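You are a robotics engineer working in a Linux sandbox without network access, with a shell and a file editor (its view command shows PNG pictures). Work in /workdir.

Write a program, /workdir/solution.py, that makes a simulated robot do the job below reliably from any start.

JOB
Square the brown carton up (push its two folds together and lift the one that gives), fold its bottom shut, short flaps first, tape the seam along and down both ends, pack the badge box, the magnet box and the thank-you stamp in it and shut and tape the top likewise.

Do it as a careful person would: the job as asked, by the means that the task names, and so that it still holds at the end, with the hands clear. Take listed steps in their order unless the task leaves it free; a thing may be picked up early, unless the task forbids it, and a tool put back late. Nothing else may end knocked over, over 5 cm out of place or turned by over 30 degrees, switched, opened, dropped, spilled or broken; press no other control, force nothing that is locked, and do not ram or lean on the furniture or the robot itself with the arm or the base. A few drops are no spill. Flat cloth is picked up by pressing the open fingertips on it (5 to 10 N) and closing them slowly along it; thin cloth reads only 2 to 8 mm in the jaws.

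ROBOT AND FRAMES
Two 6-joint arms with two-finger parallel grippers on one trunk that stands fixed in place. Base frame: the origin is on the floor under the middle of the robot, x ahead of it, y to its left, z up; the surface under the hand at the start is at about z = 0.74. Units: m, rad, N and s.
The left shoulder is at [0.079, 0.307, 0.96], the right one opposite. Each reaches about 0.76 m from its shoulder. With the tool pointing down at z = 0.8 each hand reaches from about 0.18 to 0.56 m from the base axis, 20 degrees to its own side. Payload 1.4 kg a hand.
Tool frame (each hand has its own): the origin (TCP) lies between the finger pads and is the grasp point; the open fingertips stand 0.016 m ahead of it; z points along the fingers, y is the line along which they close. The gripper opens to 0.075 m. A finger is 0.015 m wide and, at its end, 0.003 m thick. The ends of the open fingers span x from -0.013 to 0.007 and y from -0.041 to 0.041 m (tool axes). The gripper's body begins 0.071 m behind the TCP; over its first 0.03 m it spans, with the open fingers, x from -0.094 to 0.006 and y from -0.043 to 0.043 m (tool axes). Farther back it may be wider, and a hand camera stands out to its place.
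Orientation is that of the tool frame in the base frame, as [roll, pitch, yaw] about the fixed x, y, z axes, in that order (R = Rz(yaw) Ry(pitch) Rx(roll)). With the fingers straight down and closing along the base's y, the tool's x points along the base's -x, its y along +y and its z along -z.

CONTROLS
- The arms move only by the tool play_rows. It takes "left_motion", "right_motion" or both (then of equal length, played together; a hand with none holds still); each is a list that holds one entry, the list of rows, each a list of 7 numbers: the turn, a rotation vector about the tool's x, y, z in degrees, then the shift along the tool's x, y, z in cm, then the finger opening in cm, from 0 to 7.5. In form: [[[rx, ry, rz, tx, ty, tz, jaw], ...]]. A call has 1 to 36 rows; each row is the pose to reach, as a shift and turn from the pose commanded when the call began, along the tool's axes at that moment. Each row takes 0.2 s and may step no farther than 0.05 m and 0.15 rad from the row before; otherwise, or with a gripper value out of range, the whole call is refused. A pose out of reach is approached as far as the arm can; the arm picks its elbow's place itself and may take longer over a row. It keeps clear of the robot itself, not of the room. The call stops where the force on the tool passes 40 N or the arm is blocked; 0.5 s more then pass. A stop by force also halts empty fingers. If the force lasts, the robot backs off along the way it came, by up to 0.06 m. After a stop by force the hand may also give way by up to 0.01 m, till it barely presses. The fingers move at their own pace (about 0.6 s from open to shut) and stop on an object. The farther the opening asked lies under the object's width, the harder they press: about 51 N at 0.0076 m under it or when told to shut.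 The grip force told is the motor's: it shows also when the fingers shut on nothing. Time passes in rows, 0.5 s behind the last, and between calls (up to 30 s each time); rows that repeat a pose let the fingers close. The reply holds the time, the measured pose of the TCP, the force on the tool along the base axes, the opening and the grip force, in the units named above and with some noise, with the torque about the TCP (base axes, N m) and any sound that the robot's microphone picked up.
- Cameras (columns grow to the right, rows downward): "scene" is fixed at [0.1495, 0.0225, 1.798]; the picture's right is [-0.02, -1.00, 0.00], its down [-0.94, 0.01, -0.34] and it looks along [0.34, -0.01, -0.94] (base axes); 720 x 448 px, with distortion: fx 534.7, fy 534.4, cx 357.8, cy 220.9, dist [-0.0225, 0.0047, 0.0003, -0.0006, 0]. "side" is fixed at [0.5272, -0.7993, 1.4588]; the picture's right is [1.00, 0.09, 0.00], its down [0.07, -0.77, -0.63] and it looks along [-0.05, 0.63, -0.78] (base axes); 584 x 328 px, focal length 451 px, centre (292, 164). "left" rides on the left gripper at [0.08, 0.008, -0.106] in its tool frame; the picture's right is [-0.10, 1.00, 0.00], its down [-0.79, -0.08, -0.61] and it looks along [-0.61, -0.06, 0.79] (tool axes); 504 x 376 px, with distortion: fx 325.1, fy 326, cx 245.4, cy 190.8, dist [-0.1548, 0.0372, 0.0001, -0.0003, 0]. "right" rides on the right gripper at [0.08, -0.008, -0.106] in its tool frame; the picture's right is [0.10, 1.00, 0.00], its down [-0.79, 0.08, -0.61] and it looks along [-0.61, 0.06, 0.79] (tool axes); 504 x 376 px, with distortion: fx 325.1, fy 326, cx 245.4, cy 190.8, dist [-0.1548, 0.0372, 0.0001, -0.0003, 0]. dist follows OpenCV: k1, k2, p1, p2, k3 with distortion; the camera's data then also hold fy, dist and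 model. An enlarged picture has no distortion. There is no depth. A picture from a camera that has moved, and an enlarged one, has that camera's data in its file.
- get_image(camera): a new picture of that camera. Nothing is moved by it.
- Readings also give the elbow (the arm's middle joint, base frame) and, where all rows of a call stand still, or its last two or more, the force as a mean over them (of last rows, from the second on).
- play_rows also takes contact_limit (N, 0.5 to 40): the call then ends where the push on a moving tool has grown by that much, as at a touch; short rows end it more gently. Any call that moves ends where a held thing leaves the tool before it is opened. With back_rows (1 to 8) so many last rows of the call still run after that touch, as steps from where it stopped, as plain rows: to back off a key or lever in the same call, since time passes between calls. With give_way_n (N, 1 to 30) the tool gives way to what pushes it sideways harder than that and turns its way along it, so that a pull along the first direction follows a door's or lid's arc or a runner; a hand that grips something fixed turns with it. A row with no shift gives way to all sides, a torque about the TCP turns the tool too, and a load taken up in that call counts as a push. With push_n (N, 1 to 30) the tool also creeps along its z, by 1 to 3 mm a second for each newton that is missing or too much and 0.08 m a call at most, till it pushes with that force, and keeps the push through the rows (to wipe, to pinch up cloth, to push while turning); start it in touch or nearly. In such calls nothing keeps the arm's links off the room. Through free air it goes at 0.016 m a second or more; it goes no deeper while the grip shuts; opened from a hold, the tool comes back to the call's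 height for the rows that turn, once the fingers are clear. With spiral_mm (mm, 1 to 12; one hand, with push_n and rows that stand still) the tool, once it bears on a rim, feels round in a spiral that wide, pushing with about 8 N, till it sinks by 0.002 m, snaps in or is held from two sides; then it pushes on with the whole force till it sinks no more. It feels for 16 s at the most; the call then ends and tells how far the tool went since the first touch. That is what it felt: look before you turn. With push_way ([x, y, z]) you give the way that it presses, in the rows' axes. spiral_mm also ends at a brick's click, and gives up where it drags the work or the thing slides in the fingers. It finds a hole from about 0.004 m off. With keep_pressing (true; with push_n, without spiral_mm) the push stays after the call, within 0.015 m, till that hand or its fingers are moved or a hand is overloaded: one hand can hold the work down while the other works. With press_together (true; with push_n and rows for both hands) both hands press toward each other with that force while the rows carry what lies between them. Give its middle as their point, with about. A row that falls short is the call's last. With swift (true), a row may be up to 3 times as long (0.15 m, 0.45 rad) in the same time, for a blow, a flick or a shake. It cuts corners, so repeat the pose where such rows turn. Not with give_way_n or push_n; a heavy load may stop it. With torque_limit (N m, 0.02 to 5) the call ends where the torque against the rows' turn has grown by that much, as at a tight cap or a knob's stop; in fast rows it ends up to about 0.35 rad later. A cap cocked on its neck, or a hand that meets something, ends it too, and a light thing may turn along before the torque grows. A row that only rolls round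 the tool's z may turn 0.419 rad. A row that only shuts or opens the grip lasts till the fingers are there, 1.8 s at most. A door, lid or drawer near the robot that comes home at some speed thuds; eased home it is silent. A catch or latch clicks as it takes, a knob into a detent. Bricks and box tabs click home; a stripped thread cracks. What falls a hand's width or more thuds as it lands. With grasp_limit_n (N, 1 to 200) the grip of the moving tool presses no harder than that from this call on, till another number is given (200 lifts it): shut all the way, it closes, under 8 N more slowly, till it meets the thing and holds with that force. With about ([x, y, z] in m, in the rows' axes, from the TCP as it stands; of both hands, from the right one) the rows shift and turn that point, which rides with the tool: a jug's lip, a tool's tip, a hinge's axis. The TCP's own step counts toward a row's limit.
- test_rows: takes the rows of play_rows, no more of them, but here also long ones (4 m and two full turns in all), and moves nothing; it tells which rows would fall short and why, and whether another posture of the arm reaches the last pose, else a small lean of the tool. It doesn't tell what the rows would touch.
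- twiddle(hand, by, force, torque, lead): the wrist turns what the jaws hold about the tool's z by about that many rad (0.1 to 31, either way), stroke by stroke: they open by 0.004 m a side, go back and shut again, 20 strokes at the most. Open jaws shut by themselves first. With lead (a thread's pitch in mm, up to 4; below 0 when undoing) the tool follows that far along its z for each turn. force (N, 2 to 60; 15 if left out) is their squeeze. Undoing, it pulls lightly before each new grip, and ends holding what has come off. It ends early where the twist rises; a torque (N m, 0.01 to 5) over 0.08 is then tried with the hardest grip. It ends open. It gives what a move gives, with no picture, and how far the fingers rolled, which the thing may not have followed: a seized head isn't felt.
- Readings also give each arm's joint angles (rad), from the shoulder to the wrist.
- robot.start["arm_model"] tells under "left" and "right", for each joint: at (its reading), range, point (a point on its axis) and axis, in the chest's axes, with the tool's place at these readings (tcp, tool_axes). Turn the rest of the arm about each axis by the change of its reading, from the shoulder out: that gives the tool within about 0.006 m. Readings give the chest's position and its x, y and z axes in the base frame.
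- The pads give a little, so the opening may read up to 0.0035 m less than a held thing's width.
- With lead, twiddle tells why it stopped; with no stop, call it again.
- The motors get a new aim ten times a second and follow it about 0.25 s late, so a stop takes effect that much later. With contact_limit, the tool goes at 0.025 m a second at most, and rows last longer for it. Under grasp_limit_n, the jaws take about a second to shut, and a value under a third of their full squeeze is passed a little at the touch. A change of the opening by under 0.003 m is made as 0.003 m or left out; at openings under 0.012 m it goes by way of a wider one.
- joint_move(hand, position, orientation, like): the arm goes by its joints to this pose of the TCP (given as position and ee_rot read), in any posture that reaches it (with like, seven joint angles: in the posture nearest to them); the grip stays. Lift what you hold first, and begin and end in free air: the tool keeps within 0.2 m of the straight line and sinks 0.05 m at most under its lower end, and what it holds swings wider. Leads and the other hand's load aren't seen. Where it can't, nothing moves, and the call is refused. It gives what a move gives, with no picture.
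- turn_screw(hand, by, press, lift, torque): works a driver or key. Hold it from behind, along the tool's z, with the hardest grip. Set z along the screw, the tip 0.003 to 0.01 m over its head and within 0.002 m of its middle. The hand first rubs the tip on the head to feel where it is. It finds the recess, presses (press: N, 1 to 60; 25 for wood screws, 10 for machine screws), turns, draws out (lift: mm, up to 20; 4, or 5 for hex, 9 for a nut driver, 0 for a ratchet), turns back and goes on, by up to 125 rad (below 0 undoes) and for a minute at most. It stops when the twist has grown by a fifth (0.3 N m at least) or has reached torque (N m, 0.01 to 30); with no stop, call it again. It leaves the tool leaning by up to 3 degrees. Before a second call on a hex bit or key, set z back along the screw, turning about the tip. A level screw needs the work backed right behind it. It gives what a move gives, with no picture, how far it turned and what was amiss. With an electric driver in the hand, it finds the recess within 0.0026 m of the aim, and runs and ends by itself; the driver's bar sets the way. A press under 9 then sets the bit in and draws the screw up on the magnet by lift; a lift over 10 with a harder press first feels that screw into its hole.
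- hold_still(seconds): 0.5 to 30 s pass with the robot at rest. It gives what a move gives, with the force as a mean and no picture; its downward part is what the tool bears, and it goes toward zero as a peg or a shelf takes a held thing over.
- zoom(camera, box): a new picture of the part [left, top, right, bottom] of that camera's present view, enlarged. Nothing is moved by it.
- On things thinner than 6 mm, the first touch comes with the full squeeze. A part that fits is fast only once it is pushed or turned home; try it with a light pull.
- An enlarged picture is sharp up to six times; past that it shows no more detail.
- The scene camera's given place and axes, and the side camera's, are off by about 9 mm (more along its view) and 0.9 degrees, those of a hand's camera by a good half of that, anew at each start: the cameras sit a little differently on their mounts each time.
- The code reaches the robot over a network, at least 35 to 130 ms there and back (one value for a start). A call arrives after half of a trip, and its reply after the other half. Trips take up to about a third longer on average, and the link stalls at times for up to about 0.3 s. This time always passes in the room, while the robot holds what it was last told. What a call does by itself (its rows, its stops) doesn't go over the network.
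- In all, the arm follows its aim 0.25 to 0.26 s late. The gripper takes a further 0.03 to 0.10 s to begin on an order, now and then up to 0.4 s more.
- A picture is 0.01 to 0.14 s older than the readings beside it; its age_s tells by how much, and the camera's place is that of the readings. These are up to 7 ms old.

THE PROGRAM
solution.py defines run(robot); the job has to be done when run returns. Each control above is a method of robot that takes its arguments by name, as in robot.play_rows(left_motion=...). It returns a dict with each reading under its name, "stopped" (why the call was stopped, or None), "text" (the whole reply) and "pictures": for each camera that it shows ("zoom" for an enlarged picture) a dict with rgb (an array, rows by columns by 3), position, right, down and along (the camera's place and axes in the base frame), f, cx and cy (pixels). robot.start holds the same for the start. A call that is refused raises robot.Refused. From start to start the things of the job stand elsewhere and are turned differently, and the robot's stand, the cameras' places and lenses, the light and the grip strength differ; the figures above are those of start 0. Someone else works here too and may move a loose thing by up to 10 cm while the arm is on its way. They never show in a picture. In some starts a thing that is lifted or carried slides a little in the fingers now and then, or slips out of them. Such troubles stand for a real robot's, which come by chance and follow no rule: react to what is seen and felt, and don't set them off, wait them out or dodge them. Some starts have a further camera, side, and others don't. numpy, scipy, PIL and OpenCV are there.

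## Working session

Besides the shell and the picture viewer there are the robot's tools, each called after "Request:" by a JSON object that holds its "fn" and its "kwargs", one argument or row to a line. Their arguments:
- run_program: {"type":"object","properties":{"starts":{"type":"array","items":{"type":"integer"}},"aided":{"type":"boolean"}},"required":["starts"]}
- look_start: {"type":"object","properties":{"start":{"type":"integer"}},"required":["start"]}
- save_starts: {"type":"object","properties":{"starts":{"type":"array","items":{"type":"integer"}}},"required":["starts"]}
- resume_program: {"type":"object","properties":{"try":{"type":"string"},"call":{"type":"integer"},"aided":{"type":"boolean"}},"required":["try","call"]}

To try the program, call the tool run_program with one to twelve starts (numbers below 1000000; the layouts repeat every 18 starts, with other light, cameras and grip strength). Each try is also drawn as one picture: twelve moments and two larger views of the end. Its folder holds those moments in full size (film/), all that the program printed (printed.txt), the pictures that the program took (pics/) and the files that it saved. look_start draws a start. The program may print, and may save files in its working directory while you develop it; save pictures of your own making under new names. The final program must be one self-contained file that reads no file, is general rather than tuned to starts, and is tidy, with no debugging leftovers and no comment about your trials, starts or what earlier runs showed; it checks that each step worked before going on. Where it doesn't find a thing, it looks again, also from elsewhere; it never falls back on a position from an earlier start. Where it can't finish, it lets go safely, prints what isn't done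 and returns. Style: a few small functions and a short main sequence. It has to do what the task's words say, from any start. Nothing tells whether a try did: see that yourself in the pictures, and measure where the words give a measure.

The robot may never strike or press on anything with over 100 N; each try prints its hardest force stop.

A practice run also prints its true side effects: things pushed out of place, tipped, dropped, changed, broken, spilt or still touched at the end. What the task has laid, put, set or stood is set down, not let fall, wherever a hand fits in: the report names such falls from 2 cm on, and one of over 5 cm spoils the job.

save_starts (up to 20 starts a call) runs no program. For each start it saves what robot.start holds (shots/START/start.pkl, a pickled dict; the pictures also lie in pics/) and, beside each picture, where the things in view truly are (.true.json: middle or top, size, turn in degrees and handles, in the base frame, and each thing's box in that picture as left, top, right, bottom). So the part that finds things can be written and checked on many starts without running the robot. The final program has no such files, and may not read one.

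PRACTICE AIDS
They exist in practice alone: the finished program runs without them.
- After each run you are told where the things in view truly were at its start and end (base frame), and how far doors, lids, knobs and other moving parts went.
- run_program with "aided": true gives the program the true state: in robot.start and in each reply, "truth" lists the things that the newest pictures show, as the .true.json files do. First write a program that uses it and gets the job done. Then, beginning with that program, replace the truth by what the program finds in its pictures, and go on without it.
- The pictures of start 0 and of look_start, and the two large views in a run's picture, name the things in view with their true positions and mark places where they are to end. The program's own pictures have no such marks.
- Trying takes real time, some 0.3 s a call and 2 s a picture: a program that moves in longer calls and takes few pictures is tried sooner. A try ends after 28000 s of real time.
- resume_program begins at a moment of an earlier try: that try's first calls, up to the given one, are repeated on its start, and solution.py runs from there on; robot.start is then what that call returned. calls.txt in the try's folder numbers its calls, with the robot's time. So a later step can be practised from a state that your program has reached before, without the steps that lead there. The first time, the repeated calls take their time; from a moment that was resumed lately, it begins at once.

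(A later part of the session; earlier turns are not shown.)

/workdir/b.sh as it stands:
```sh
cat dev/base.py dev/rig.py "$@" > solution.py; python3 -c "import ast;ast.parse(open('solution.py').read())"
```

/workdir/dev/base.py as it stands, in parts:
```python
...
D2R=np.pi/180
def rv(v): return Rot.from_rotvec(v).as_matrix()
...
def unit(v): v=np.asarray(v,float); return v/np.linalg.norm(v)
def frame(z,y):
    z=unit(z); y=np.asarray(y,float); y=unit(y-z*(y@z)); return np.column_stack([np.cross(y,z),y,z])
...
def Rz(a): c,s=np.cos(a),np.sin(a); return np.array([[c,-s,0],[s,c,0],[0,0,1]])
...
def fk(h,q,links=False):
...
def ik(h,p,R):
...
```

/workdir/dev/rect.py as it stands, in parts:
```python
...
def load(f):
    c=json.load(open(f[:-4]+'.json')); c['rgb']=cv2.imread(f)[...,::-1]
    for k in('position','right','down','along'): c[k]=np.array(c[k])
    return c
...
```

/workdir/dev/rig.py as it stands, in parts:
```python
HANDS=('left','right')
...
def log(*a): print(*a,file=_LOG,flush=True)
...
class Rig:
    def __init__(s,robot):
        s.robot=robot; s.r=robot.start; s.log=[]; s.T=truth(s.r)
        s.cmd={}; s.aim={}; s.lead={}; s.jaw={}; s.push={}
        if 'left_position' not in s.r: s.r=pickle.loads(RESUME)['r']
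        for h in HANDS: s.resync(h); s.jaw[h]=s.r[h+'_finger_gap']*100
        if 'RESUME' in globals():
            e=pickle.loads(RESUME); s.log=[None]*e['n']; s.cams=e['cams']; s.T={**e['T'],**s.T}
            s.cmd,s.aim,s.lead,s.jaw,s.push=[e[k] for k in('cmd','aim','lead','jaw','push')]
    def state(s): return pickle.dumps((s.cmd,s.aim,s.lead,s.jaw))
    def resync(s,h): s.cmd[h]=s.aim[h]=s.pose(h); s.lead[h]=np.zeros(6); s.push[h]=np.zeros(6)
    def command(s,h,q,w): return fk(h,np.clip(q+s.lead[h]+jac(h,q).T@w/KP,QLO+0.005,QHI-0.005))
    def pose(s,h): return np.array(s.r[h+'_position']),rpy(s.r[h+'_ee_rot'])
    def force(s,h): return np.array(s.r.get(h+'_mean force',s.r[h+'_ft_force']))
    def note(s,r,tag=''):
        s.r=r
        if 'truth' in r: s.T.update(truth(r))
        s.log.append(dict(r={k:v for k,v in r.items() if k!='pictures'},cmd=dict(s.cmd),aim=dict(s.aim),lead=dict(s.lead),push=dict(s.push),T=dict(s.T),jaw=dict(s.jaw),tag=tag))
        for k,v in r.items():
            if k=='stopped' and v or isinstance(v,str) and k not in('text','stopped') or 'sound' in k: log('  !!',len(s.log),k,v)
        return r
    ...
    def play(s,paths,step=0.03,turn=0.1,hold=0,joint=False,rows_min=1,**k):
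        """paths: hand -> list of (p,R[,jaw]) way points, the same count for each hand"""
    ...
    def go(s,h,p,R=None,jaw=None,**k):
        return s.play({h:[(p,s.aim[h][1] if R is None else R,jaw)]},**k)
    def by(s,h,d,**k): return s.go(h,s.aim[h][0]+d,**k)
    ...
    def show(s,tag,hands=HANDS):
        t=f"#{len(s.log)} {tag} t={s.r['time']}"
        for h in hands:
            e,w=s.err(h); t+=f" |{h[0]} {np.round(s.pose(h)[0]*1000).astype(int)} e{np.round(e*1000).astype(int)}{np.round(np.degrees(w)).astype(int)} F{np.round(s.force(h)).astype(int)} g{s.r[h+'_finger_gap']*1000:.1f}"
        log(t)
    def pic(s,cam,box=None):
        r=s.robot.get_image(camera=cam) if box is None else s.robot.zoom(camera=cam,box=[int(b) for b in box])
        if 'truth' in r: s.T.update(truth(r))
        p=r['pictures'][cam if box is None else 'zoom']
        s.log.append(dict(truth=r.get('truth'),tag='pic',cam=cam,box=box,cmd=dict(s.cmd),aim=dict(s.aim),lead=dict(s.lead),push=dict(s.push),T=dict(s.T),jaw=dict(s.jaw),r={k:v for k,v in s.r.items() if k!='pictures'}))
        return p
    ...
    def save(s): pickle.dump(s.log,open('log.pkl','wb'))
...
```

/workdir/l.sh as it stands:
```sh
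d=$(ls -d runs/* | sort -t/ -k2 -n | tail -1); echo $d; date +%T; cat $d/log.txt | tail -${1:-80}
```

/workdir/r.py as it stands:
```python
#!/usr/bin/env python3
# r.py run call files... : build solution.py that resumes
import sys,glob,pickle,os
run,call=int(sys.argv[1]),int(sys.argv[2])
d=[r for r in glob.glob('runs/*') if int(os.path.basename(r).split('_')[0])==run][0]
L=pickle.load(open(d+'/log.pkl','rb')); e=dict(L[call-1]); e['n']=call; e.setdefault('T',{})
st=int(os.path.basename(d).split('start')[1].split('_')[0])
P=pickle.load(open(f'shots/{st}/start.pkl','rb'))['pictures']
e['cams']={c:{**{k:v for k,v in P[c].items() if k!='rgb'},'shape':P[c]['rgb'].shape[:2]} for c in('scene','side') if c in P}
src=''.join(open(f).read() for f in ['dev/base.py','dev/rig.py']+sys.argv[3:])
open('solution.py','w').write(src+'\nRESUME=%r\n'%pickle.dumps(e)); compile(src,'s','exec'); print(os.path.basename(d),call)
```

View /workdir/v/m.png

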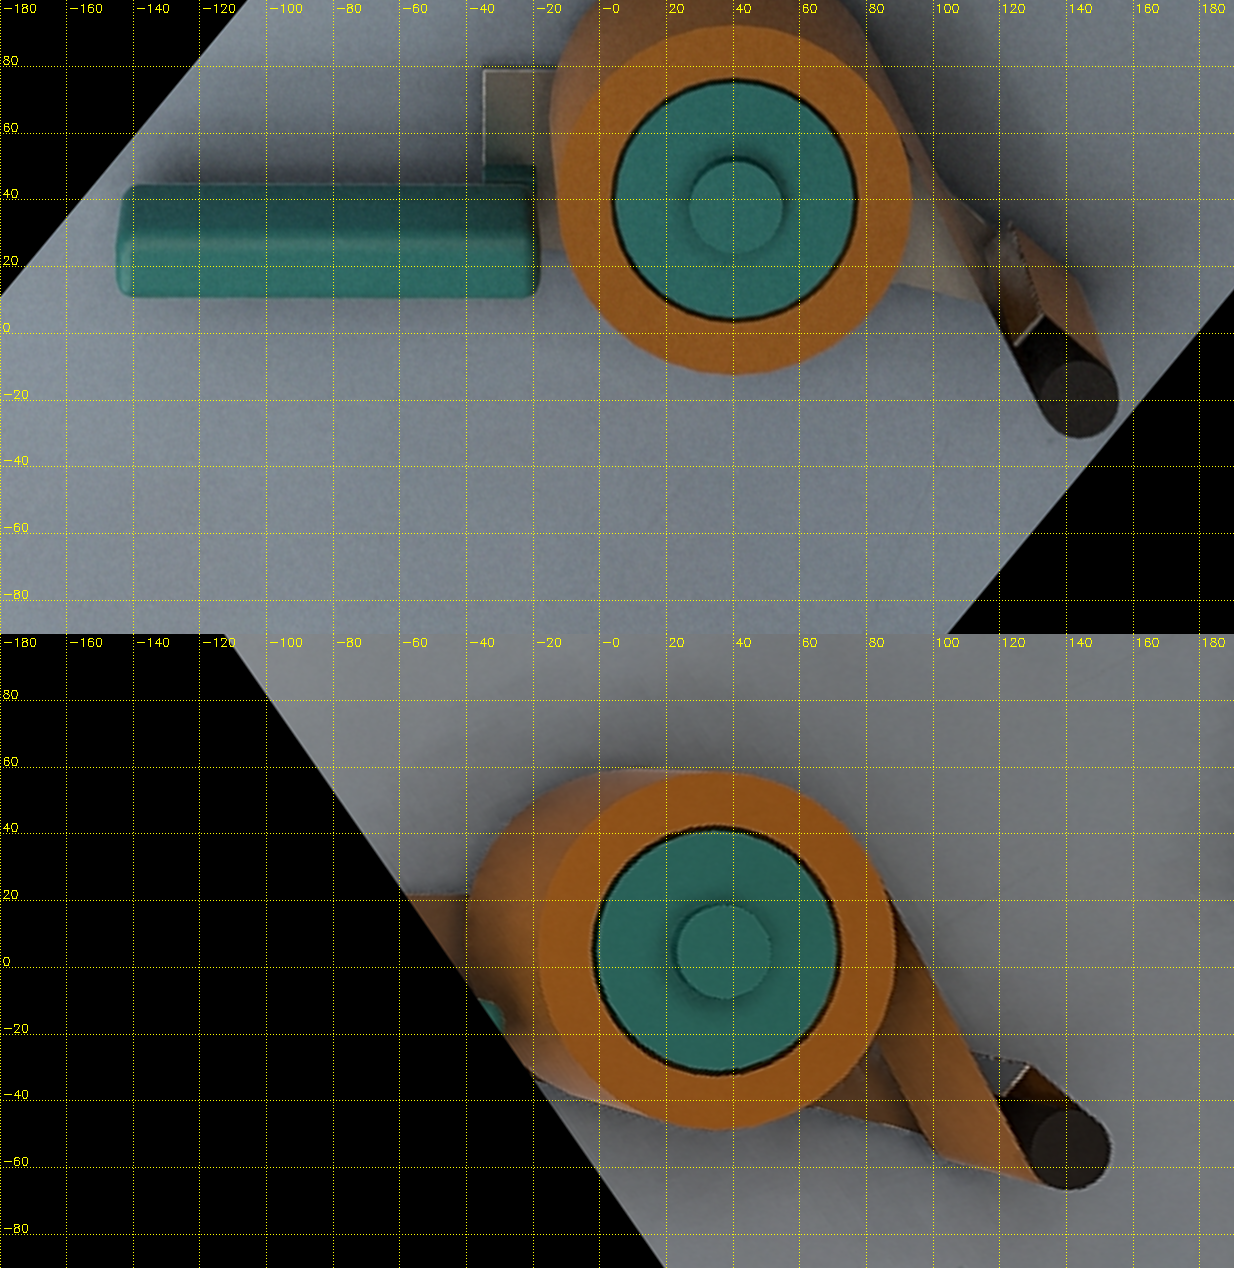

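```bash
cd /workdir && cat > dev/t_gun.py <<'EOF'
exec(open('dev/base.py').read())
import glob
guns=[]
for s in range(18):
    t=[t for t in json.load(open(f'shots/{s}/pics/000_scene.true.json'))['things']+json.load(open(f'shots/{s}/pics/000_side.true.json'))['things'] if 'gun' in t['name']]
    guns.append(t[0] if t else None)
def grip(phi,gx=-0.07): return np.array([gx,-0.017,0]),frame(X*np.sin(phi)-Z*np.cos(phi),Y)
ROLLER=np.array([0.1415,-0.051,0])
for phi in (0,15,30,45,60):
    ms=[]
    for G in guns:
        if G is None: ms.append(9); continue
        Rg=Rz(G['yaw']*D2R); p,R=grip(phi*D2R); ms.append(ik('right',G['centre']+Rg@p,Rg@R)[1])
    print(phi,np.round(ms,2))
print([(G['centre'][:2],G['yaw'],G['size']) for G in guns if G])
def gunpose(roller,t,al):
    xg=-np.sin(al)*Z-np.cos(al)*t; yg=np.cos(al)*Z-np.sin(al)*t; Rg=np.column_stack([xg,yg,np.cross(xg,yg)]); return roller-Rg@ROLLER,Rg
for phi in (0,15,30,45,60):
  p,R=grip(phi*D2R)
  for az in (180,200,225,250,270,160,135):
    t=Rz(az*D2R)@X; best=[]
    for cx in np.arange(0.3,0.56,0.05):
      for cy in np.arange(-0.35,0.16,0.05):
        m=9
        for zt in (0.845,0.92):
          for s,dz,al in ((-0.125,-0.045,45),(-0.125,0.012,45),(0,0.012,45),(0.125,0.012,45),(0.125,-0.045,45),(0.13,-0.045,75)):
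            c,Rg=gunpose(np.array([cx,cy,zt+dz])+s*t,t,al*D2R); m=min(m,ik('right',c+Rg@p,Rg@R)[1])
        best.append((round(m,2),round(cx,2),round(cy,2)))
    best.sort(reverse=True); print(phi,az,sum(b[0]>0.05 for b in best),[tuple(map(float,b)) for b in best[:4]])
EOF
python3 dev/t_gun.py
```

```text
0 [ 0.62  0.4   9.    0.84  0.96 -1.59  0.7   9.    0.98  0.7   0.96  9.    0.74  9.    9.    9.    0.69  0.74]
15 [ 1.03  0.67  9.    0.81  0.81 -0.97  0.93  9.    0.85  0.89  0.81  9.    0.95  9.    9.    9.    0.9   1.1 ]
30 [ 1.09  0.88  9.    0.71  0.58 -0.41  1.    9.    0.72  0.88  0.6   9.    0.96  9.    9.    9.    0.94  0.94]
45 [0.83 0.79 9.   0.6  0.37 0.08 0.81 9.   0.64 0.78 0.41 9.   0.8  9.   9.   9.   0.79 0.72]
60 [0.65 0.53 9.   0.46 0.23 0.5  0.55 9.   0.51 0.51 0.28 9.   0.53 9.   9.   9.   0.53 0.55]
[([0.487, -0.532], -9.0, [0.307, 0.125, 0.058]), ([0.479, -0.595], 20.0, [0.307, 0.125, 0.058]), ([0.329, -0.584], 15.0, [0.307, 0.125, 0.058]), ([0.397, -0.436], 2.0, [0.307, 0.125, 0.058]), ([0.556, -0.662], 19.0, [0.307, 0.125, 0.058]), ([0.404, -0.586], 10.0, [0.307, 0.125, 0.058]), ([0.378, -0.427], 25.0, [0.307, 0.125, 0.058]), ([0.456, -0.505], 28.0, [0.307, 0.125, 0.058]), ([0.409, -0.388], 14.0, [0.307, 0.125, 0.058]), ([0.445, -0.499], 24.0, [0.307, 0.125, 0.058]), ([0.385, -0.61], 9.0, [0.307, 0.125, 0.058]), ([0.433, -0.545], -8.0, [0.307, 0.125, 0.058])]
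0 180 0 [(-0.82, 0.55, 0.15), (-0.82, 0.55, 0.1), (-0.82, 0.55, 0.05), (-0.82, 0.55, -0.0)]
0 200 0 [(-0.82, 0.55, 0.1), (-0.82, 0.5, 0.15), (-0.82, 0.5, 0.1), (-0.82, 0.5, 0.05)]
0 225 0 [(-1.09, 0.3, -0.2), (-1.1, 0.3, -0.15), (-1.1, 0.3, -0.25), (-1.13, 0.3, -0.3)]
0 250 0 [(-1.2, 0.3, -0.25), (-1.22, 0.3, -0.2), (-1.23, 0.3, -0.3), (-1.29, 0.3, -0.15)]
0 270 0 [(-1.3, 0.3, -0.2), (-1.4, 0.3, -0.25), (-1.45, 0.3, -0.15), (-1.57, 0.4, -0.2)]
0 160 0 [(-0.82, 0.55, 0.15), (-0.82, 0.55, 0.1), (-0.82, 0.55, 0.05), (-0.82, 0.55, -0.0)]
0 135 0 [(-0.82, 0.55, 0.15), (-0.82, 0.55, 0.1), (-0.82, 0.55, 0.05), (-0.82, 0.55, -0.0)]
15 180 5 [(0.21, 0.55, -0.1), (0.17, 0.55, -0.15), (0.16, 0.5, -0.15), (0.15, 0.45, -0.15)]
15 200 6 [(0.25, 0.45, 0.05), (0.23, 0.5, 0.05), (0.17, 0.45, -0.0), (0.17, 0.4, -0.0)]
15 225 1 [(0.17, 0.3, 0.15), (-0.07, 0.3, 0.1), (-0.16, 0.35, 0.15), (-0.34, 0.35, 0.1)]
15 250 0 [(-1.12, 0.3, -0.2), (-1.13, 0.3, -0.25), (-1.14, 0.3, -0.15), (-1.2, 0.3, -0.1)]
15 270 0 [(-1.42, 0.3, -0.05), (-1.45, 0.3, -0.1), (-1.46, 0.3, -0.0), (-1.46, 0.3, -0.3)]
15 160 3 [(0.21, 0.55, -0.3), (0.16, 0.5, -0.3), (0.08, 0.55, -0.35), (0.04, 0.55, -0.25)]
15 135 0 [(-0.36, 0.45, -0.35), (-0.43, 0.5, -0.35), (-0.47, 0.55, -0.35), (-0.52, 0.3, -0.3)]
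30 180 9 [(0.36, 0.55, -0.15), (0.29, 0.55, -0.1), (0.22, 0.5, -0.15), (0.15, 0.55, -0.2)]
30 200 11 [(0.42, 0.5, 0.05), (0.33, 0.5, -0.0), (0.3, 0.45, -0.0), (0.28, 0.45, 0.05)]
30 225 3 [(0.36, 0.3, 0.15), (0.22, 0.35, 0.15), (0.21, 0.3, 0.1), (0.03, 0.35, 0.1)]
30 250 0 [(-0.81, 0.3, 0.05), (-0.88, 0.3, 0.1), (-0.9, 0.3, -0.05), (-0.9, 0.3, -0.1)]
30 270 0 [(-1.23, 0.3, -0.05), (-1.29, 0.3, -0.1), (-1.31, 0.3, -0.0), (-1.37, 0.35, -0.15)]
30 160 5 [(0.27, 0.55, -0.35), (0.23, 0.55, -0.3), (0.17, 0.5, -0.3), (0.14, 0.55, -0.25)]
30 135 0 [(-0.23, 0.45, -0.35), (-0.25, 0.5, -0.35), (-0.29, 0.55, -0.35), (-0.43, 0.55, -0.3)]
45 180 9 [(0.32, 0.55, -0.15), (0.25, 0.55, -0.1), (0.22, 0.55, -0.2), (0.21, 0.5, -0.15)]
45 200 16 [(0.37, 0.5, 0.05), (0.31, 0.5, -0.0), (0.27, 0.45, 0.05), (0.27, 0.45, -0.0)]
45 225 5 [(0.32, 0.3, 0.15), (0.26, 0.3, 0.1), (0.25, 0.35, 0.15), (0.14, 0.35, 0.1)]
45 250 0 [(-0.42, 0.3, 0.15), (-0.43, 0.3, 0.1), (-0.56, 0.3, 0.05), (-0.65, 0.35, 0.05)]
45 270 0 [(-1.0, 0.3, -0.0), (-1.06, 0.3, 0.05), (-1.06, 0.3, -0.05), (-1.16, 0.3, -0.1)]
45 160 7 [(0.29, 0.55, -0.35), (0.23, 0.55, -0.3), (0.21, 0.45, -0.3), (0.2, 0.5, -0.35)]
45 135 0 [(-0.24, 0.55, -0.35), (-0.31, 0.5, -0.35), (-0.39, 0.55, -0.3), (-0.47, 0.5, -0.3)]
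60 180 9 [(0.31, 0.55, -0.15), (0.26, 0.5, -0.15), (0.21, 0.55, -0.2), (0.2, 0.5, -0.2)]
60 200 16 [(0.3, 0.45, -0.0), (0.28, 0.5, 0.05), (0.25, 0.5, -0.0), (0.22, 0.4, -0.05)]
60 225 8 [(0.3, 0.3, 0.15), (0.23, 0.3, 0.1), (0.21, 0.35, 0.15), (0.16, 0.35, 0.1)]
60 250 0 [(-0.22, 0.3, 0.15), (-0.24, 0.3, 0.1), (-0.37, 0.3, 0.05), (-0.41, 0.35, 0.1)]
60 270 0 [(-0.76, 0.3, 0.05), (-0.79, 0.3, 0.1), (-0.81, 0.3, -0.0), (-0.9, 0.3, -0.05)]
60 160 4 [(0.25, 0.55, -0.35), (0.23, 0.55, -0.3), (0.23, 0.5, -0.3), (0.2, 0.5, -0.35)]
60 135 0 [(-0.41, 0.55, -0.35), (-0.53, 0.35, -0.35), (-0.56, 0.5, -0.35), (-0.58, 0.55, -0.3)]
```

```bash
cd /workdir && cat > dev/gun.py <<'EOF'
ROLLER=np.array([0.1415,-0.051,0])
def gun_grip(phi,gx=-0.07): return np.array([gx,-0.017,0]),frame(X*np.sin(phi*D2R)-Z*np.cos(phi*D2R),Y)
def gunpose(roller,t,al):
    al=al*D2R; xg=-np.sin(al)*Z-np.cos(al)*t; yg=np.cos(al)*Z-np.sin(al)*t; Rg=np.column_stack([xg,yg,np.cross(xg,yg)]); return np.array(roller)-Rg@ROLLER,Rg
def look_pose(h,p,along,d,up=Z):
    sg=1 if h=='right' else -1
    Ct=frame([-0.61,0.06*sg,0.79],[-0.79,0.08*sg,-0.61]); best=None
    for roll in np.arange(-180,180,15):
        along=unit(along); R=rv(along*roll*D2R)@frame(along,-up)@Ct.T; P=np.array(p)-d*along-R@[0.08,-0.008*sg,-0.106]
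        m=min(ik(h,P,R)[1],0.3)-abs(roll)*0.0003
        if best is None or m>best[0]: best=(m,P,R)
    return best[1:]
EOF
cat > dev/e9.py <<'EOF'
def run(robot):
    g=Rig(robot); T=g.T
    G=T['teal tape gun']; c=np.array(G['centre']); Rg=Rz(G['yaw']*D2R)
    p,R=gun_grip(40); P=c+Rg@p; RR=Rg@R
    g.play({'right':[(P+0.12*Z-0.03*RR[:,2],RR,6),(P+0.05*Z,RR)]},hold=2); g.show('above'); g.pic('right')
    g.go('right',P,step=0.01,hold=2); g.show('at'); g.pic('right'); g.pic('scene')
    g.grip('right',0,hold=5); g.show('grip'); log(T['teal tape gun'])
    g.by('right',0.08*Z,step=0.01,hold=4); g.show('lift'); g.pic('right'); g.pic('side');  log(T['teal tape gun'])
    g.note(robot.hold_still(seconds=3)); g.show('still'); log(g.r['text']); g.pic('scene'); log(T['teal tape gun'])
    t=Rz(190*D2R)@X
    c2,R2=gunpose([0.47,-0.13,0.85],t,45)
    g.by('right',0.10*Z)
    g.go('right',c2+R2@p,R2@R,joint=True,hold=3); g.show('ready'); g.pic('scene'); log(T['teal tape gun']); log(c2,R2)
    g.go('left',*look_pose('left',[0.45,-0.13,0.82],[0.3,-1,-0.5],0.3),joint=True,hold=2); g.show('look'); g.pic('left'); g.pic('right'); g.pic('side')
    g.save()
EOF
./b.sh dev/gun.py dev/e9.py
```

```text
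(no output)
```

Request:
{"fn": "run_program", "kwargs": {
  "starts": [1],
  "aided": true
}}

```text
start 1: the program ran to its end; ended at 30 s after 18 calls; force stops 0; side effects: order tape gun is still touched; picture: runs/014_start1/film.png
truly, at the start (base frame, m): brown carton middle [0.357, -0.127, 0.742], turned -89.0 degrees; badge box middle [0.262, 0.081, 0.755], turned 151.0 degrees; brown carton inside top [0.312, -0.127, 0.818], turned -89.0 degrees; magnet box middle [0.373, 0.115, 0.757], turned -135.0 degrees; thank-you stamp middle [0.578, -0.041, 0.752], turned -154.0 degrees; brown carton back wall middle [0.358, -0.277, 0.751], turned to 178.0 degrees (shut 90.0, open 0.0); brown carton back bottom flap middle [0.269, -0.277, 0.751], turned to 0.0 degrees (shut 90.0, open 0.0); brown carton front bottom flap middle [0.268, -0.128, 0.742], turned to 0.0 degrees (shut 90.0, open 0.0); brown carton left wall middle [0.356, -0.092, 0.748], turned to 2.0 degrees (shut 90.0, open 0.0); brown carton back top flap middle [0.447, -0.276, 0.751], turned to 0.0 degrees (shut 90.0, open 0.0); brown carton left bottom flap middle [0.271, -0.092, 0.748], turned to 0.0 degrees (shut 90.0, open 0.0); brown carton front top flap middle [0.445, -0.126, 0.742], turned to 0.0 degrees (shut 90.0, open 0.0); brown carton left top flap middle [0.441, -0.091, 0.748], turned to 0.0 degrees (shut 90.0, open 0.0); teal tape gun middle [0.479, -0.595, 0.769], turned 20.0 degrees
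truly, at the end (base frame, m): brown carton middle [0.357, -0.127, 0.742], turned -89.0 degrees; badge box middle [0.262, 0.081, 0.755], turned 151.0 degrees; brown carton inside top [0.312, -0.127, 0.818], turned -89.0 degrees; magnet box middle [0.373, 0.115, 0.757], turned -135.0 degrees; thank-you stamp middle [0.578, -0.041, 0.752], turned -154.0 degrees; teal tape gun middle [0.401, -0.151, 0.954], turned 6.0 degrees; brown carton left top flap middle [0.441, -0.091, 0.748], turned to 0.0 degrees (shut 90.0, open 0.0); brown carton left wall middle [0.356, -0.092, 0.748], turned to 2.0 degrees (shut 90.0, open 0.0); brown carton front top flap middle [0.445, -0.126, 0.742], turned to 0.0 degrees (shut 90.0, open 0.0); brown carton left bottom flap middle [0.271, -0.092, 0.748], turned to 0.0 degrees (shut 90.0, open 0.0); brown carton front bottom flap middle [0.268, -0.128, 0.742], turned to 0.0 degrees (shut 90.0, open 0.0); brown carton back wall middle [0.358, -0.277, 0.751], turned to 178.0 degrees (shut 90.0, open 0.0); brown carton back bottom flap middle [0.269, -0.277, 0.751], turned to 0.0 degrees (shut 90.0, open 0.0); brown carton back top flap middle [0.447, -0.276, 0.751], turned to 0.0 degrees (shut 90.0, open 0.0)
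truly, parts that move: brown carton back wall turns from 90 (shut) to 0 (open) degrees: 178 at the start, 178 to 178 on the way, 178 at the end; brown carton back bottom flap turns from 90 (shut) to 0 (open) degrees: 0 at the start, 0 to 0 on the way, 0 at the end; brown carton front bottom flap turns from 90 (shut) to 0 (open) degrees: 0 at the start, 0 to 0 on the way, 0 at the end; brown carton left wall turns from 90 (shut) to 0 (open) degrees: 2 at the start, 2 to 2 on the way, 2 at the end; brown carton back top flap turns from 90 (shut) to 0 (open) degrees: 0 at the start, 0 to 0 on the way, 0 at the end; brown carton left bottom flap turns from 90 (shut) to 0 (open) degrees: 0 at the start, 0 to 0 on the way, 0 at the end; brown carton front top flap turns from 90 (shut) to 0 (open) degrees: 0 at the start, 0 to 0 on the way, 0 at the end; brown carton left top flap turns from 90 (shut) to 0 (open) degrees: 0 at the start, 0 to 0 on the way, 0 at the end
```

```bash
cd /workdir && ./l.sh; ./m.py -c 3 -w 500
```

```text
runs/014_start1
23:29:34
#1 above t=4.8 |l [268  40 997] e[0 0 0][0 0 0] F[0 0 0] g74.9 |r [ 416 -637  819] e[-3 -2  0][ 0  1 -1] F[0 0 1] g60.1
#3 at t=7.0 |l [268  40 997] e[0 0 0][0 0 0] F[0 0 0] g74.9 |r [ 417 -638  770] e[-2 -3  0][-1  1 -1] F[0 0 1] g60.1
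#6 grip t=9.1 |l [268  40 997] e[0 0 0][0 0 0] F[0 0 0] g74.9 |r [ 418 -638  769] e[-1 -3  0][-1  0  0] F[-1  0  3] g21.8
{'name': 'teal tape gun', 'centre': [0.484, -0.604, 0.769], 'size': [0.307, 0.125, 0.058], 'yaw': 17.0, 'tilt': 1, 'foot_top_z': [0.739, 0.8], 'handles': [[0.399, -0.647, 0.769]]}
#7 lift t=12.1 |l [268  40 997] e[0 0 0][0 0 0] F[0 0 0] g74.9 |r [ 402 -629  819] e[-17   6 -30][ 2  6 -1] F[ 0  0 -6] g21.8
{'name': 'teal tape gun', 'centre': [0.468, -0.595, 0.811], 'size': [0.307, 0.125, 0.058], 'yaw': 16.0, 'tilt': 6, 'foot_top_z': [0.767, 0.856], 'handles': [[0.383, -0.637, 0.817]]}
#10 still t=15.8 |l [268  40 997] e[0 0 0][0 0 0] F[0 0 0] g74.9 |r [ 403 -629  820] e[-16   6 -29][ 2  6 -1] F[ 0  0 -6] g21.8
time: 15.8
left_position: [0.2675, 0.0397, 0.9971]
left_ee_rot: [-3.117, -0.003, 3.126]
left_ft_force: [0.2, 0.5, -0.1]
left_mean force: [-0.1, 0.09, -0.05]
left_moment: [0.0, 0.0, 0.01]
left_finger_gap: 0.0749
left_gripper_force: 0.0
left_joint angles: [0.796, 0.34, 0.0, 1.358, 1.429, 1.552, 0.778]
left_elbow: [0.1358, 0.2231, 1.209]
right_position: [0.4026, -0.6292, 0.8199]
right_ee_rot: [3.068, 0.616, -2.854]
right_ft_force: [-0.6, 0.1, -6.9]
right_mean force: [0.07, 0.01, -5.68]
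right_moment: [-0.21, 0.32, 0.0]
right_finger_gap: 0.0218
right_gripper_force: 59.7
right_joint angles: [-0.892, 0.805, 0.0, 1.368, 0.784, 0.976, -1.147]
right_elbow: [0.1921, -0.4639, 1.1432]
chest position: [0.0002, -0.0, 0.9599]
chest axes: [[1.0, 0.0, -0.0001], [0.0, 1.0, 0.0001], [0.0001, -0.0001, 1.0]]
{'name': 'teal tape gun', 'centre': [0.468, -0.595, 0.812], 'size': [0.307, 0.125, 0.058], 'yaw': 16.0, 'tilt': 6, 'foot_top_z': [0.768, 0.857], 'handles': [[0.383, -0.638, 0.818]]}
#13 ready t=23.3 |l [268  40 997] e[0 0 0][0 0 0] F[0 0 0] g74.9 |r [ 343 -156 1002] e[ -3  -4 -22][-3  6 -2] F[ 2 -2 -4] g21.8
{'name': 'teal tape gun', 'centre': [0.401, -0.151, 0.955], 'size': [0.307, 0.125, 0.058], 'yaw': 6.0, 'tilt': 89, 'foot_top_z': [0.794, 1.115], 'handles': [[0.331, -0.159, 1.019]]}
[ 0.407  -0.1411  0.9861] [[ 0.6964  0.6964  0.1736]
 [ 0.1228  0.1228 -0.9848]
 [-0.7071  0.7071 -0.    ]]
#15 look t=29.4 |l [408  18 888] e[ 0  3 -4][0 1 0] F[0 0 2] g74.9 |r [ 342 -155 1002] e[ -4  -4 -22][-3  6 -2] F[ 2 -1 -4] g21.8
runs/014_start1 10 (1500, 1320)
```

View /workdir/v/m.png

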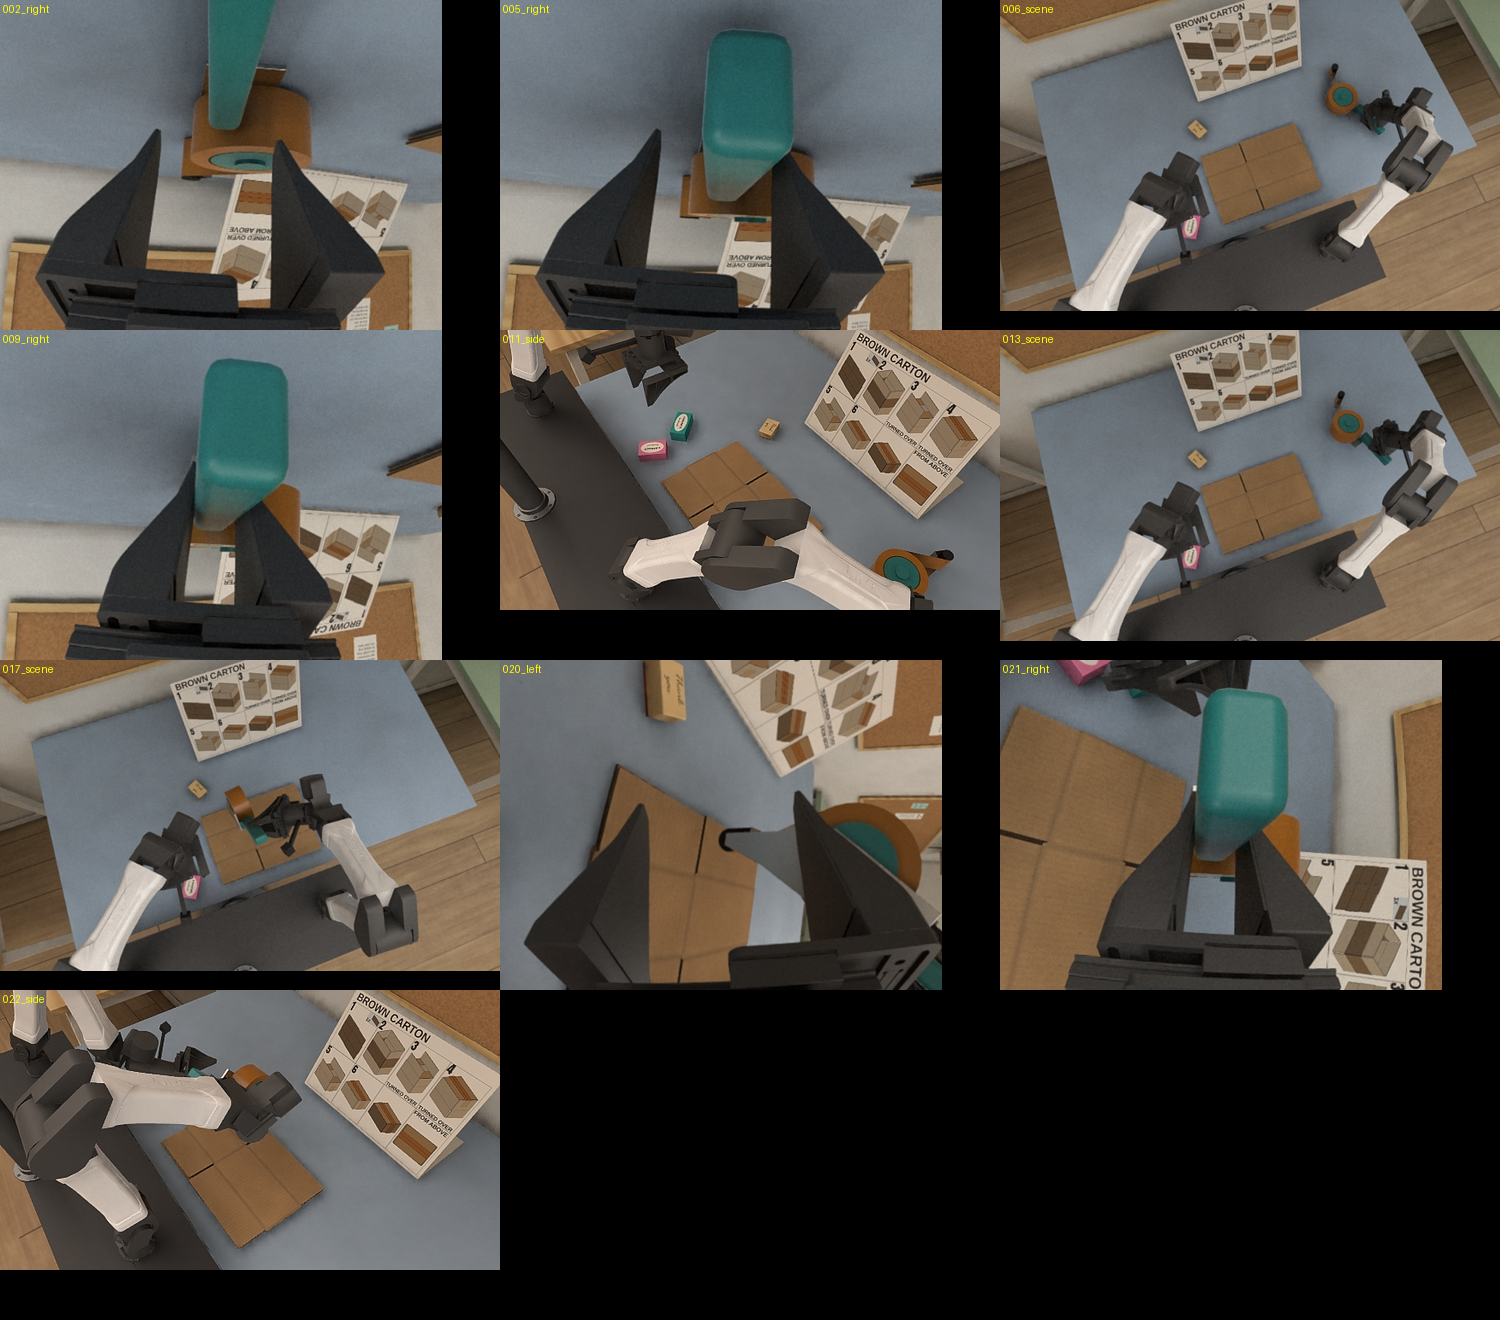

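```bash
cd /workdir && python3 - <<'EOF'
s=open('dev/rig.py').read()
s=s.replace("s.cmd={}; s.aim={}; s.lead={}; s.jaw={}; s.push={}","s.cmd={}; s.aim={}; s.lead={}; s.jaw={}; s.push={}; s.load={h:(0,np.zeros(3)) for h in HANDS}; s.mem={}")
s=s.replace("            s.cmd,s.aim,s.lead,s.jaw,s.push=[e[k] for k in('cmd','aim','lead','jaw','push')]","            s.cmd,s.aim,s.lead,s.jaw,s.push=[e[k] for k in('cmd','aim','lead','jaw','push')]; s.load=e.get('load',s.load); s.mem=e.get('mem',{})")
s=s.replace("    def command(s,h,q,w): return fk(","    def command(s,h,q,w):\n        W,c=s.load[h]; w=w+np.r_[W*Z,np.cross(fk(h,q)[1]@c,W*Z)]\n        return fk(")
s=s.replace("jaw=dict(s.jaw),","jaw=dict(s.jaw),load=dict(s.load),mem=dict(s.mem),")
open('dev/rig.py','w').write(s)
s=open('dev/gun.py').read()
s=s.replace("def look_pose(h,p,along,d,up=Z):","def look_pose(h,p,along,d,up=Z,off=0.22):").replace("Ct=frame([-0.61,0.06*sg,0.79],[-0.79,0.08*sg,-0.61])","Ct=frame(np.array([-0.61,0.06*sg,0.79])-off*np.array([-0.79,0.08*sg,-0.61]),[-0.79,0.08*sg,-0.61])")
s+='''
class Gun:
    def __init__(s,g,phi=40,gx=-0.07):
        s.g=g; s.p,s.R=gun_grip(phi,gx); s.rol=s.R.T@(ROLLER-s.p); g.load['right']=(5.0,s.R.T@(np.array([0.008,0,0])-s.p))
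    def wp(s,roller,t,al,F=np.zeros(3)):
        c,Rg=gunpose(roller,t,al); R=Rg@s.R; F=np.array(F,float)
        return (c+Rg@s.p,R,None,np.r_[F,np.cross(R@s.rol,F)])
    def roller(s):
        p,R=s.g.pose('right'); return p+R@s.rol
    def say(s,tag):
        g=s.g; g.show(tag,['right']); G=g.T['teal tape gun']; log('      rol',np.round(s.roller()*1000),'M',g.r['right_moment'],'true',G['centre'],G['foot_top_z'],G['yaw'],G['tilt'],'cart',g.T['c']['centre'],g.T['c']['yaw'],[k for k in g.T if 'tape' in k and 'gun' not in k])
'''
open('dev/gun.py','w').write(s)
EOF
cat > dev/e10.py <<'EOF'
def run(robot):
    g=Rig(robot); T=g.T; u=Gun(g); t=Rz(190*D2R)@X
    g.go('left',*look_pose('left',[0.41,-0.14,0.77],[-0.3,-1,-0.8],0.3),joint=True,hold=2)
    p=np.array([0.45,-0.13,0.764])
    g.play({'right':[u.wp(p+0.04*Z,t,45)]},hold=3); g.pic('left'); u.say('above')
    g.play({'right':[u.wp(p,t,45)]},hold=3,step=0.01); u.say('touch')
    g.play({'right':[u.wp(p,t,45,-5*Z)]},hold=3,rows_min=5); g.pic('left'); u.say('press')
    for k in range(1,5):
        g.play({'right':[u.wp(p+0.03*k*t,t,45,-5*Z)]},hold=2,step=0.005); g.pic('left'); u.say('roll')
    g.play({'right':[u.wp(p+0.12*t+0.04*Z,t,45)]},hold=2,step=0.005); g.pic('left'); u.say('lift')
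    g.pic('scene')
    g.save()
EOF
./r.py 14 18 dev/gun.py dev/e10.py
```

```text
014_start1 18
```

Request:
{"fn": "resume_program", "kwargs": {
  "try": "014_start1",
  "call": 18,
  "aided": true
}}

```text
start 1: the program ran to its end; ended at 52 s after 17 calls; force stops 0; side effects: order tape gun is still touched; picture: runs/015_start1/film.png
truly, at the start (base frame, m): brown carton middle [0.357, -0.127, 0.742], turned -89.0 degrees; badge box middle [0.262, 0.081, 0.755], turned 151.0 degrees; brown carton inside top [0.312, -0.127, 0.818], turned -89.0 degrees; magnet box middle [0.373, 0.115, 0.757], turned -135.0 degrees; thank-you stamp middle [0.578, -0.041, 0.752], turned -154.0 degrees; brown carton back wall middle [0.358, -0.277, 0.751], turned to 178.0 degrees (shut 90.0, open 0.0); brown carton back bottom flap middle [0.269, -0.277, 0.751], turned to 0.0 degrees (shut 90.0, open 0.0); brown carton front bottom flap middle [0.268, -0.128, 0.742], turned to 0.0 degrees (shut 90.0, open 0.0); brown carton left wall middle [0.356, -0.092, 0.748], turned to 2.0 degrees (shut 90.0, open 0.0); brown carton back top flap middle [0.447, -0.276, 0.751], turned to 0.0 degrees (shut 90.0, open 0.0); brown carton left bottom flap middle [0.271, -0.092, 0.748], turned to 0.0 degrees (shut 90.0, open 0.0); brown carton front top flap middle [0.445, -0.126, 0.742], turned to 0.0 degrees (shut 90.0, open 0.0); brown carton left top flap middle [0.441, -0.091, 0.748], turned to 0.0 degrees (shut 90.0, open 0.0); teal tape gun middle [0.479, -0.595, 0.769], turned 20.0 degrees
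truly, at the end (base frame, m): brown carton middle [0.357, -0.127, 0.742], turned -89.0 degrees; badge box middle [0.262, 0.081, 0.755], turned 151.0 degrees; brown carton inside top [0.312, -0.127, 0.818], turned -89.0 degrees; magnet box middle [0.373, 0.115, 0.757], turned -135.0 degrees; thank-you stamp middle [0.578, -0.041, 0.752], turned -154.0 degrees; teal tape gun middle [0.269, -0.16, 0.938], turned 11.0 degrees; brown carton left top flap middle [0.441, -0.091, 0.748], turned to 0.4 degrees (shut 90.0, open 0.0); brown carton left wall middle [0.356, -0.092, 0.748], turned to 2.0 degrees (shut 90.0, open 0.0); brown carton front top flap middle [0.445, -0.126, 0.742], turned to 0.0 degrees (shut 90.0, open 0.0); brown carton left bottom flap middle [0.271, -0.092, 0.748], turned to 0.0 degrees (shut 90.0, open 0.0); brown carton front bottom flap middle [0.268, -0.128, 0.742], turned to 0.0 degrees (shut 90.0, open 0.0); brown carton back bottom flap middle [0.269, -0.278, 0.751], turned to 0.0 degrees (shut 90.0, open 0.0); brown carton back top flap middle [0.447, -0.276, 0.751], turned to 0.0 degrees (shut 90.0, open 0.0); brown carton back wall middle [0.358, -0.277, 0.751], turned to 178.0 degrees (shut 90.0, open 0.0); leaflet middle [0.786, -0.284, 0.873], turned -89.0 degrees
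truly, parts that move: brown carton back wall turns from 90 (shut) to 0 (open) degrees: 178 at the start, 178 to 178 on the way, 178 at the end; brown carton back bottom flap turns from 90 (shut) to 0 (open) degrees: 0 at the start, 0 to 0 on the way, 0 at the end; brown carton front bottom flap turns from 90 (shut) to 0 (open) degrees: 0 at the start, 0 to 0 on the way, 0 at the end; brown carton left wall turns from 90 (shut) to 0 (open) degrees: 2 at the start, 2 to 2 on the way, 2 at the end; brown carton back top flap turns from 90 (shut) to 0 (open) degrees: 0 at the start, 0 to 0 on the way, 0 at the end; brown carton left bottom flap turns from 90 (shut) to 0 (open) degrees: 0 at the start, 0 to 0 on the way, 0 at the end; brown carton front top flap turns from 90 (shut) to 0 (open) degrees: 0 at the start, 0 to 0 on the way, 0 at the end; brown carton left top flap turns from 90 (shut) to 0 (open) degrees: 0 at the start, 0 to 0.4 on the way, 0.4 at the end
```

```bash
cd /workdir && ./l.sh; ./m.py -c 3 -w 500
```

```text
runs/015_start1
23:32:01
#21 above t=35.0 |r [ 326 -151  977] e[ 0  0 -1][0 0 0] F[ 0  0 -3] g21.8
      rol [ 448. -129.  802.] M [-0.08, 0.41, -0.05] true [0.387, -0.139, 0.937] [0.781, 1.092] 11.0 92 cart [0.357, -0.127, 0.742] -89.0 []
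#22 touch t=37.2 |r [ 327 -151  939] e[0 1 2][0 0 0] F[ 0  0 -2] g21.8
      rol [ 452. -127.  767.] M [-0.06, 0.45, -0.05] true [0.389, -0.139, 0.9] [0.746, 1.055] 12.0 92 cart [0.357, -0.127, 0.742] -89.0 []
#24 press t=39.4 |r [ 326 -151  937] e[-1  1  0][1 0 0] F[-1  0  3] g21.8
      rol [ 450. -127.  765.] M [-0.09, -0.22, -0.09] true [0.388, -0.138, 0.9] [0.746, 1.054] 12.0 92 cart [0.357, -0.127, 0.742] -89.0 []
#26 roll t=41.9 |r [ 297 -155  938] e[0 2 0][ 0 -1  0] F[ 3  1 -1] g21.8
      rol [ 422. -134.  765.] M [0.02, -0.31, 0.01] true [0.36, -0.144, 0.9] [0.746, 1.054] 11.0 91 cart [0.357, -0.127, 0.742] -89.0 []
#28 roll t=44.1 |r [ 268 -162  938] e[0 0 0][ 0 -1  0] F[3 1 0] g21.8
      rol [ 394. -141.  766.] M [0.01, -0.35, -0.03] true [0.331, -0.151, 0.9] [0.747, 1.053] 11.0 91 cart [0.357, -0.127, 0.742] -89.0 []
#30 roll t=46.5 |r [ 238 -167  938] e[1 0 0][ 0 -1  0] F[3 0 0] g21.8
      rol [ 365. -146.  766.] M [-0.03, -0.29, -0.04] true [0.303, -0.156, 0.9] [0.747, 1.052] 11.0 91 cart [0.357, -0.127, 0.742] -89.0 []
#32 roll t=49.0 |r [ 209 -172  938] e[1 1 1][ 0 -1  0] F[2 0 0] g21.8
      rol [ 335. -151.  767.] M [-0.07, -0.32, -0.05] true [0.274, -0.162, 0.9] [0.747, 1.052] 10.0 91 cart [0.357, -0.127, 0.742] -89.0 []
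#34 lift t=51.9 |r [ 207 -172  978] e[-1  1  1][0 0 0] F[ 1  1 -6] g21.8
      rol [ 331. -150.  805.] M [-0.14, 0.35, -0.03] true [0.269, -0.16, 0.938] [0.784, 1.093] 11.0 92 cart [0.357, -0.127, 0.742] -89.0 []
runs/015_start1 9 (1500, 990)
```

View /workdir/v/m.png

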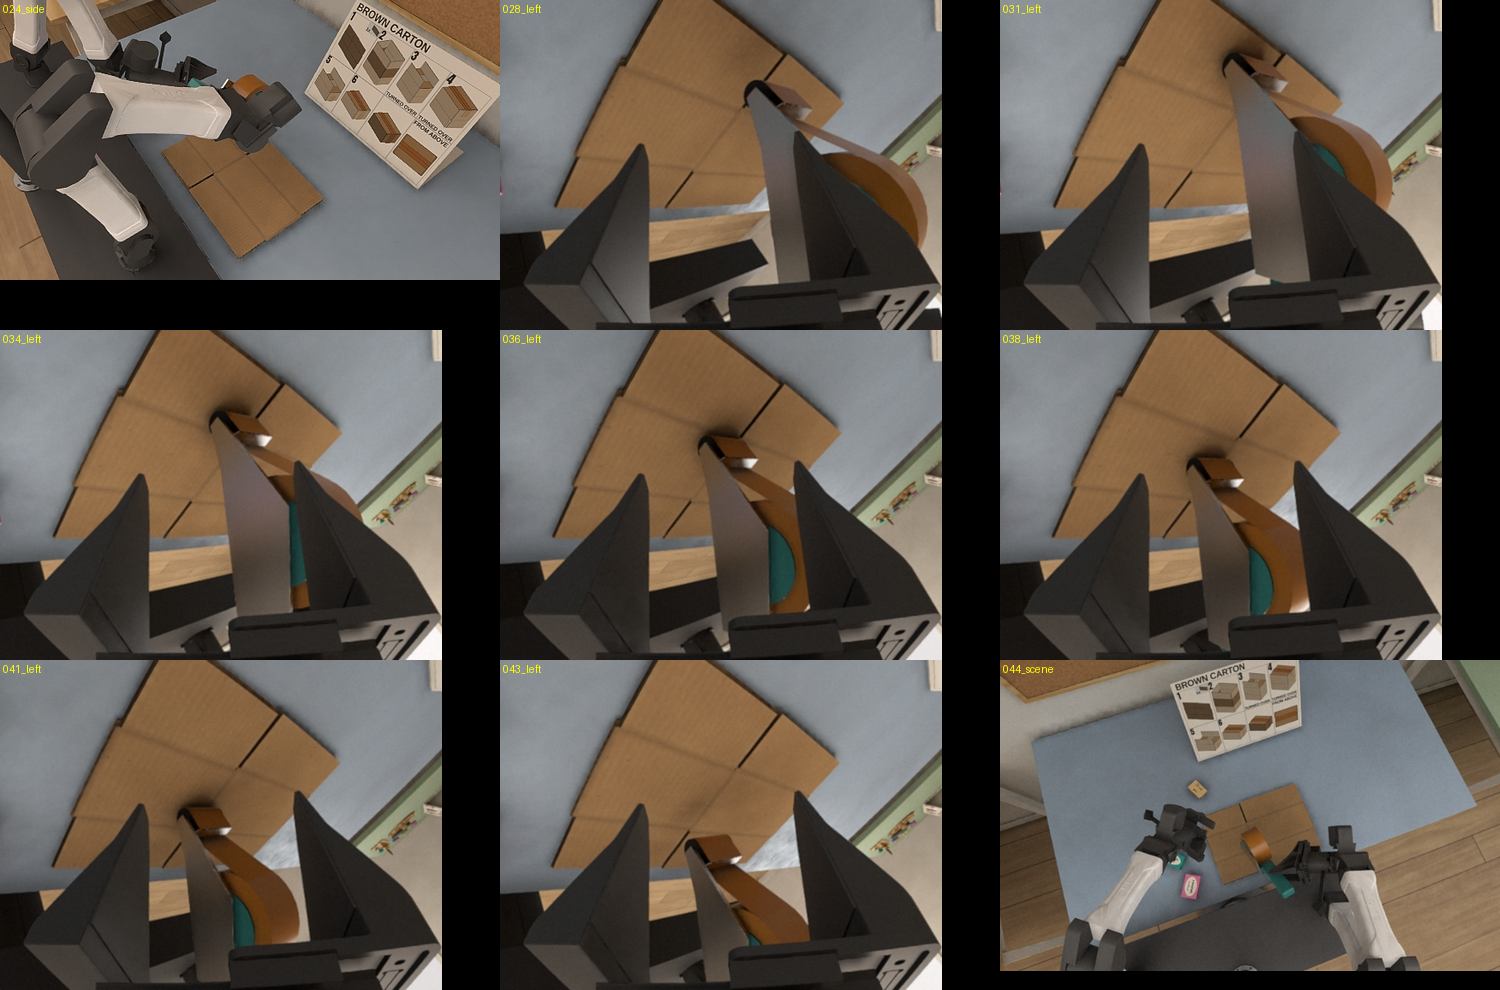

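```bash
cd /workdir && cat > dev/t2.py <<'EOF'
exec(open('dev/base.py').read()); exec(open('dev/gun.py').read())
p,R=gun_grip(40)
for az in (190,170,210):
  t=Rz(az*D2R)@X
  print(az,[(al,round(float(ik('right',c+Rg@p,Rg@R)[1]),2)) for al in range(0,150,15) for c,Rg in [gunpose([0.42,-0.13,0.764],t,al)]])
EOF
python3 dev/t2.py
cat > dev/e10.py <<'EOF'
def run(robot):
    g=Rig(robot); T=g.T; u=Gun(g); t=Rz(190*D2R)@X
    p=np.array([0.45,-0.13,0.764])
    for al,F in ((45,12),(20,10),(75,10),(95,10)):
        g.play({'right':[u.wp(p+0.04*Z,t,al)]},hold=1)
        g.play({'right':[u.wp(p,t,al)]},hold=2,step=0.01)
        g.play({'right':[u.wp(p,t,al,-F*Z)]},hold=8,rows_min=5); u.say('press %d'%al)
        g.play({'right':[u.wp(p+0.05*t,t,al,-F*Z)]},hold=2,step=0.005); u.say('roll')
        g.play({'right':[u.wp(p+0.05*t+0.04*Z,t,al)]},hold=2,step=0.005); g.pic('left'); u.say('lift')
    g.save()
EOF
./r.py 15 21 dev/gun.py dev/e10.py
```

```text
190 [(0, -1.49), (15, -0.6), (30, 0.05), (45, 0.39), (60, 0.59), (75, 0.64), (90, 0.24), (105, -0.44), (120, -1.44), (135, -2.63)]
170 [(0, -2.73), (15, -1.66), (30, -0.25), (45, 0.08), (60, 0.12), (75, 0.14), (90, 0.18), (105, 0.22), (120, -0.35), (135, -1.31)]
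210 [(0, 0.11), (15, 0.29), (30, 0.36), (45, 0.47), (60, 0.35), (75, 0.09), (90, -0.35), (105, -1.16), (120, -2.41), (135, -3.5)]
015_start1 21
```

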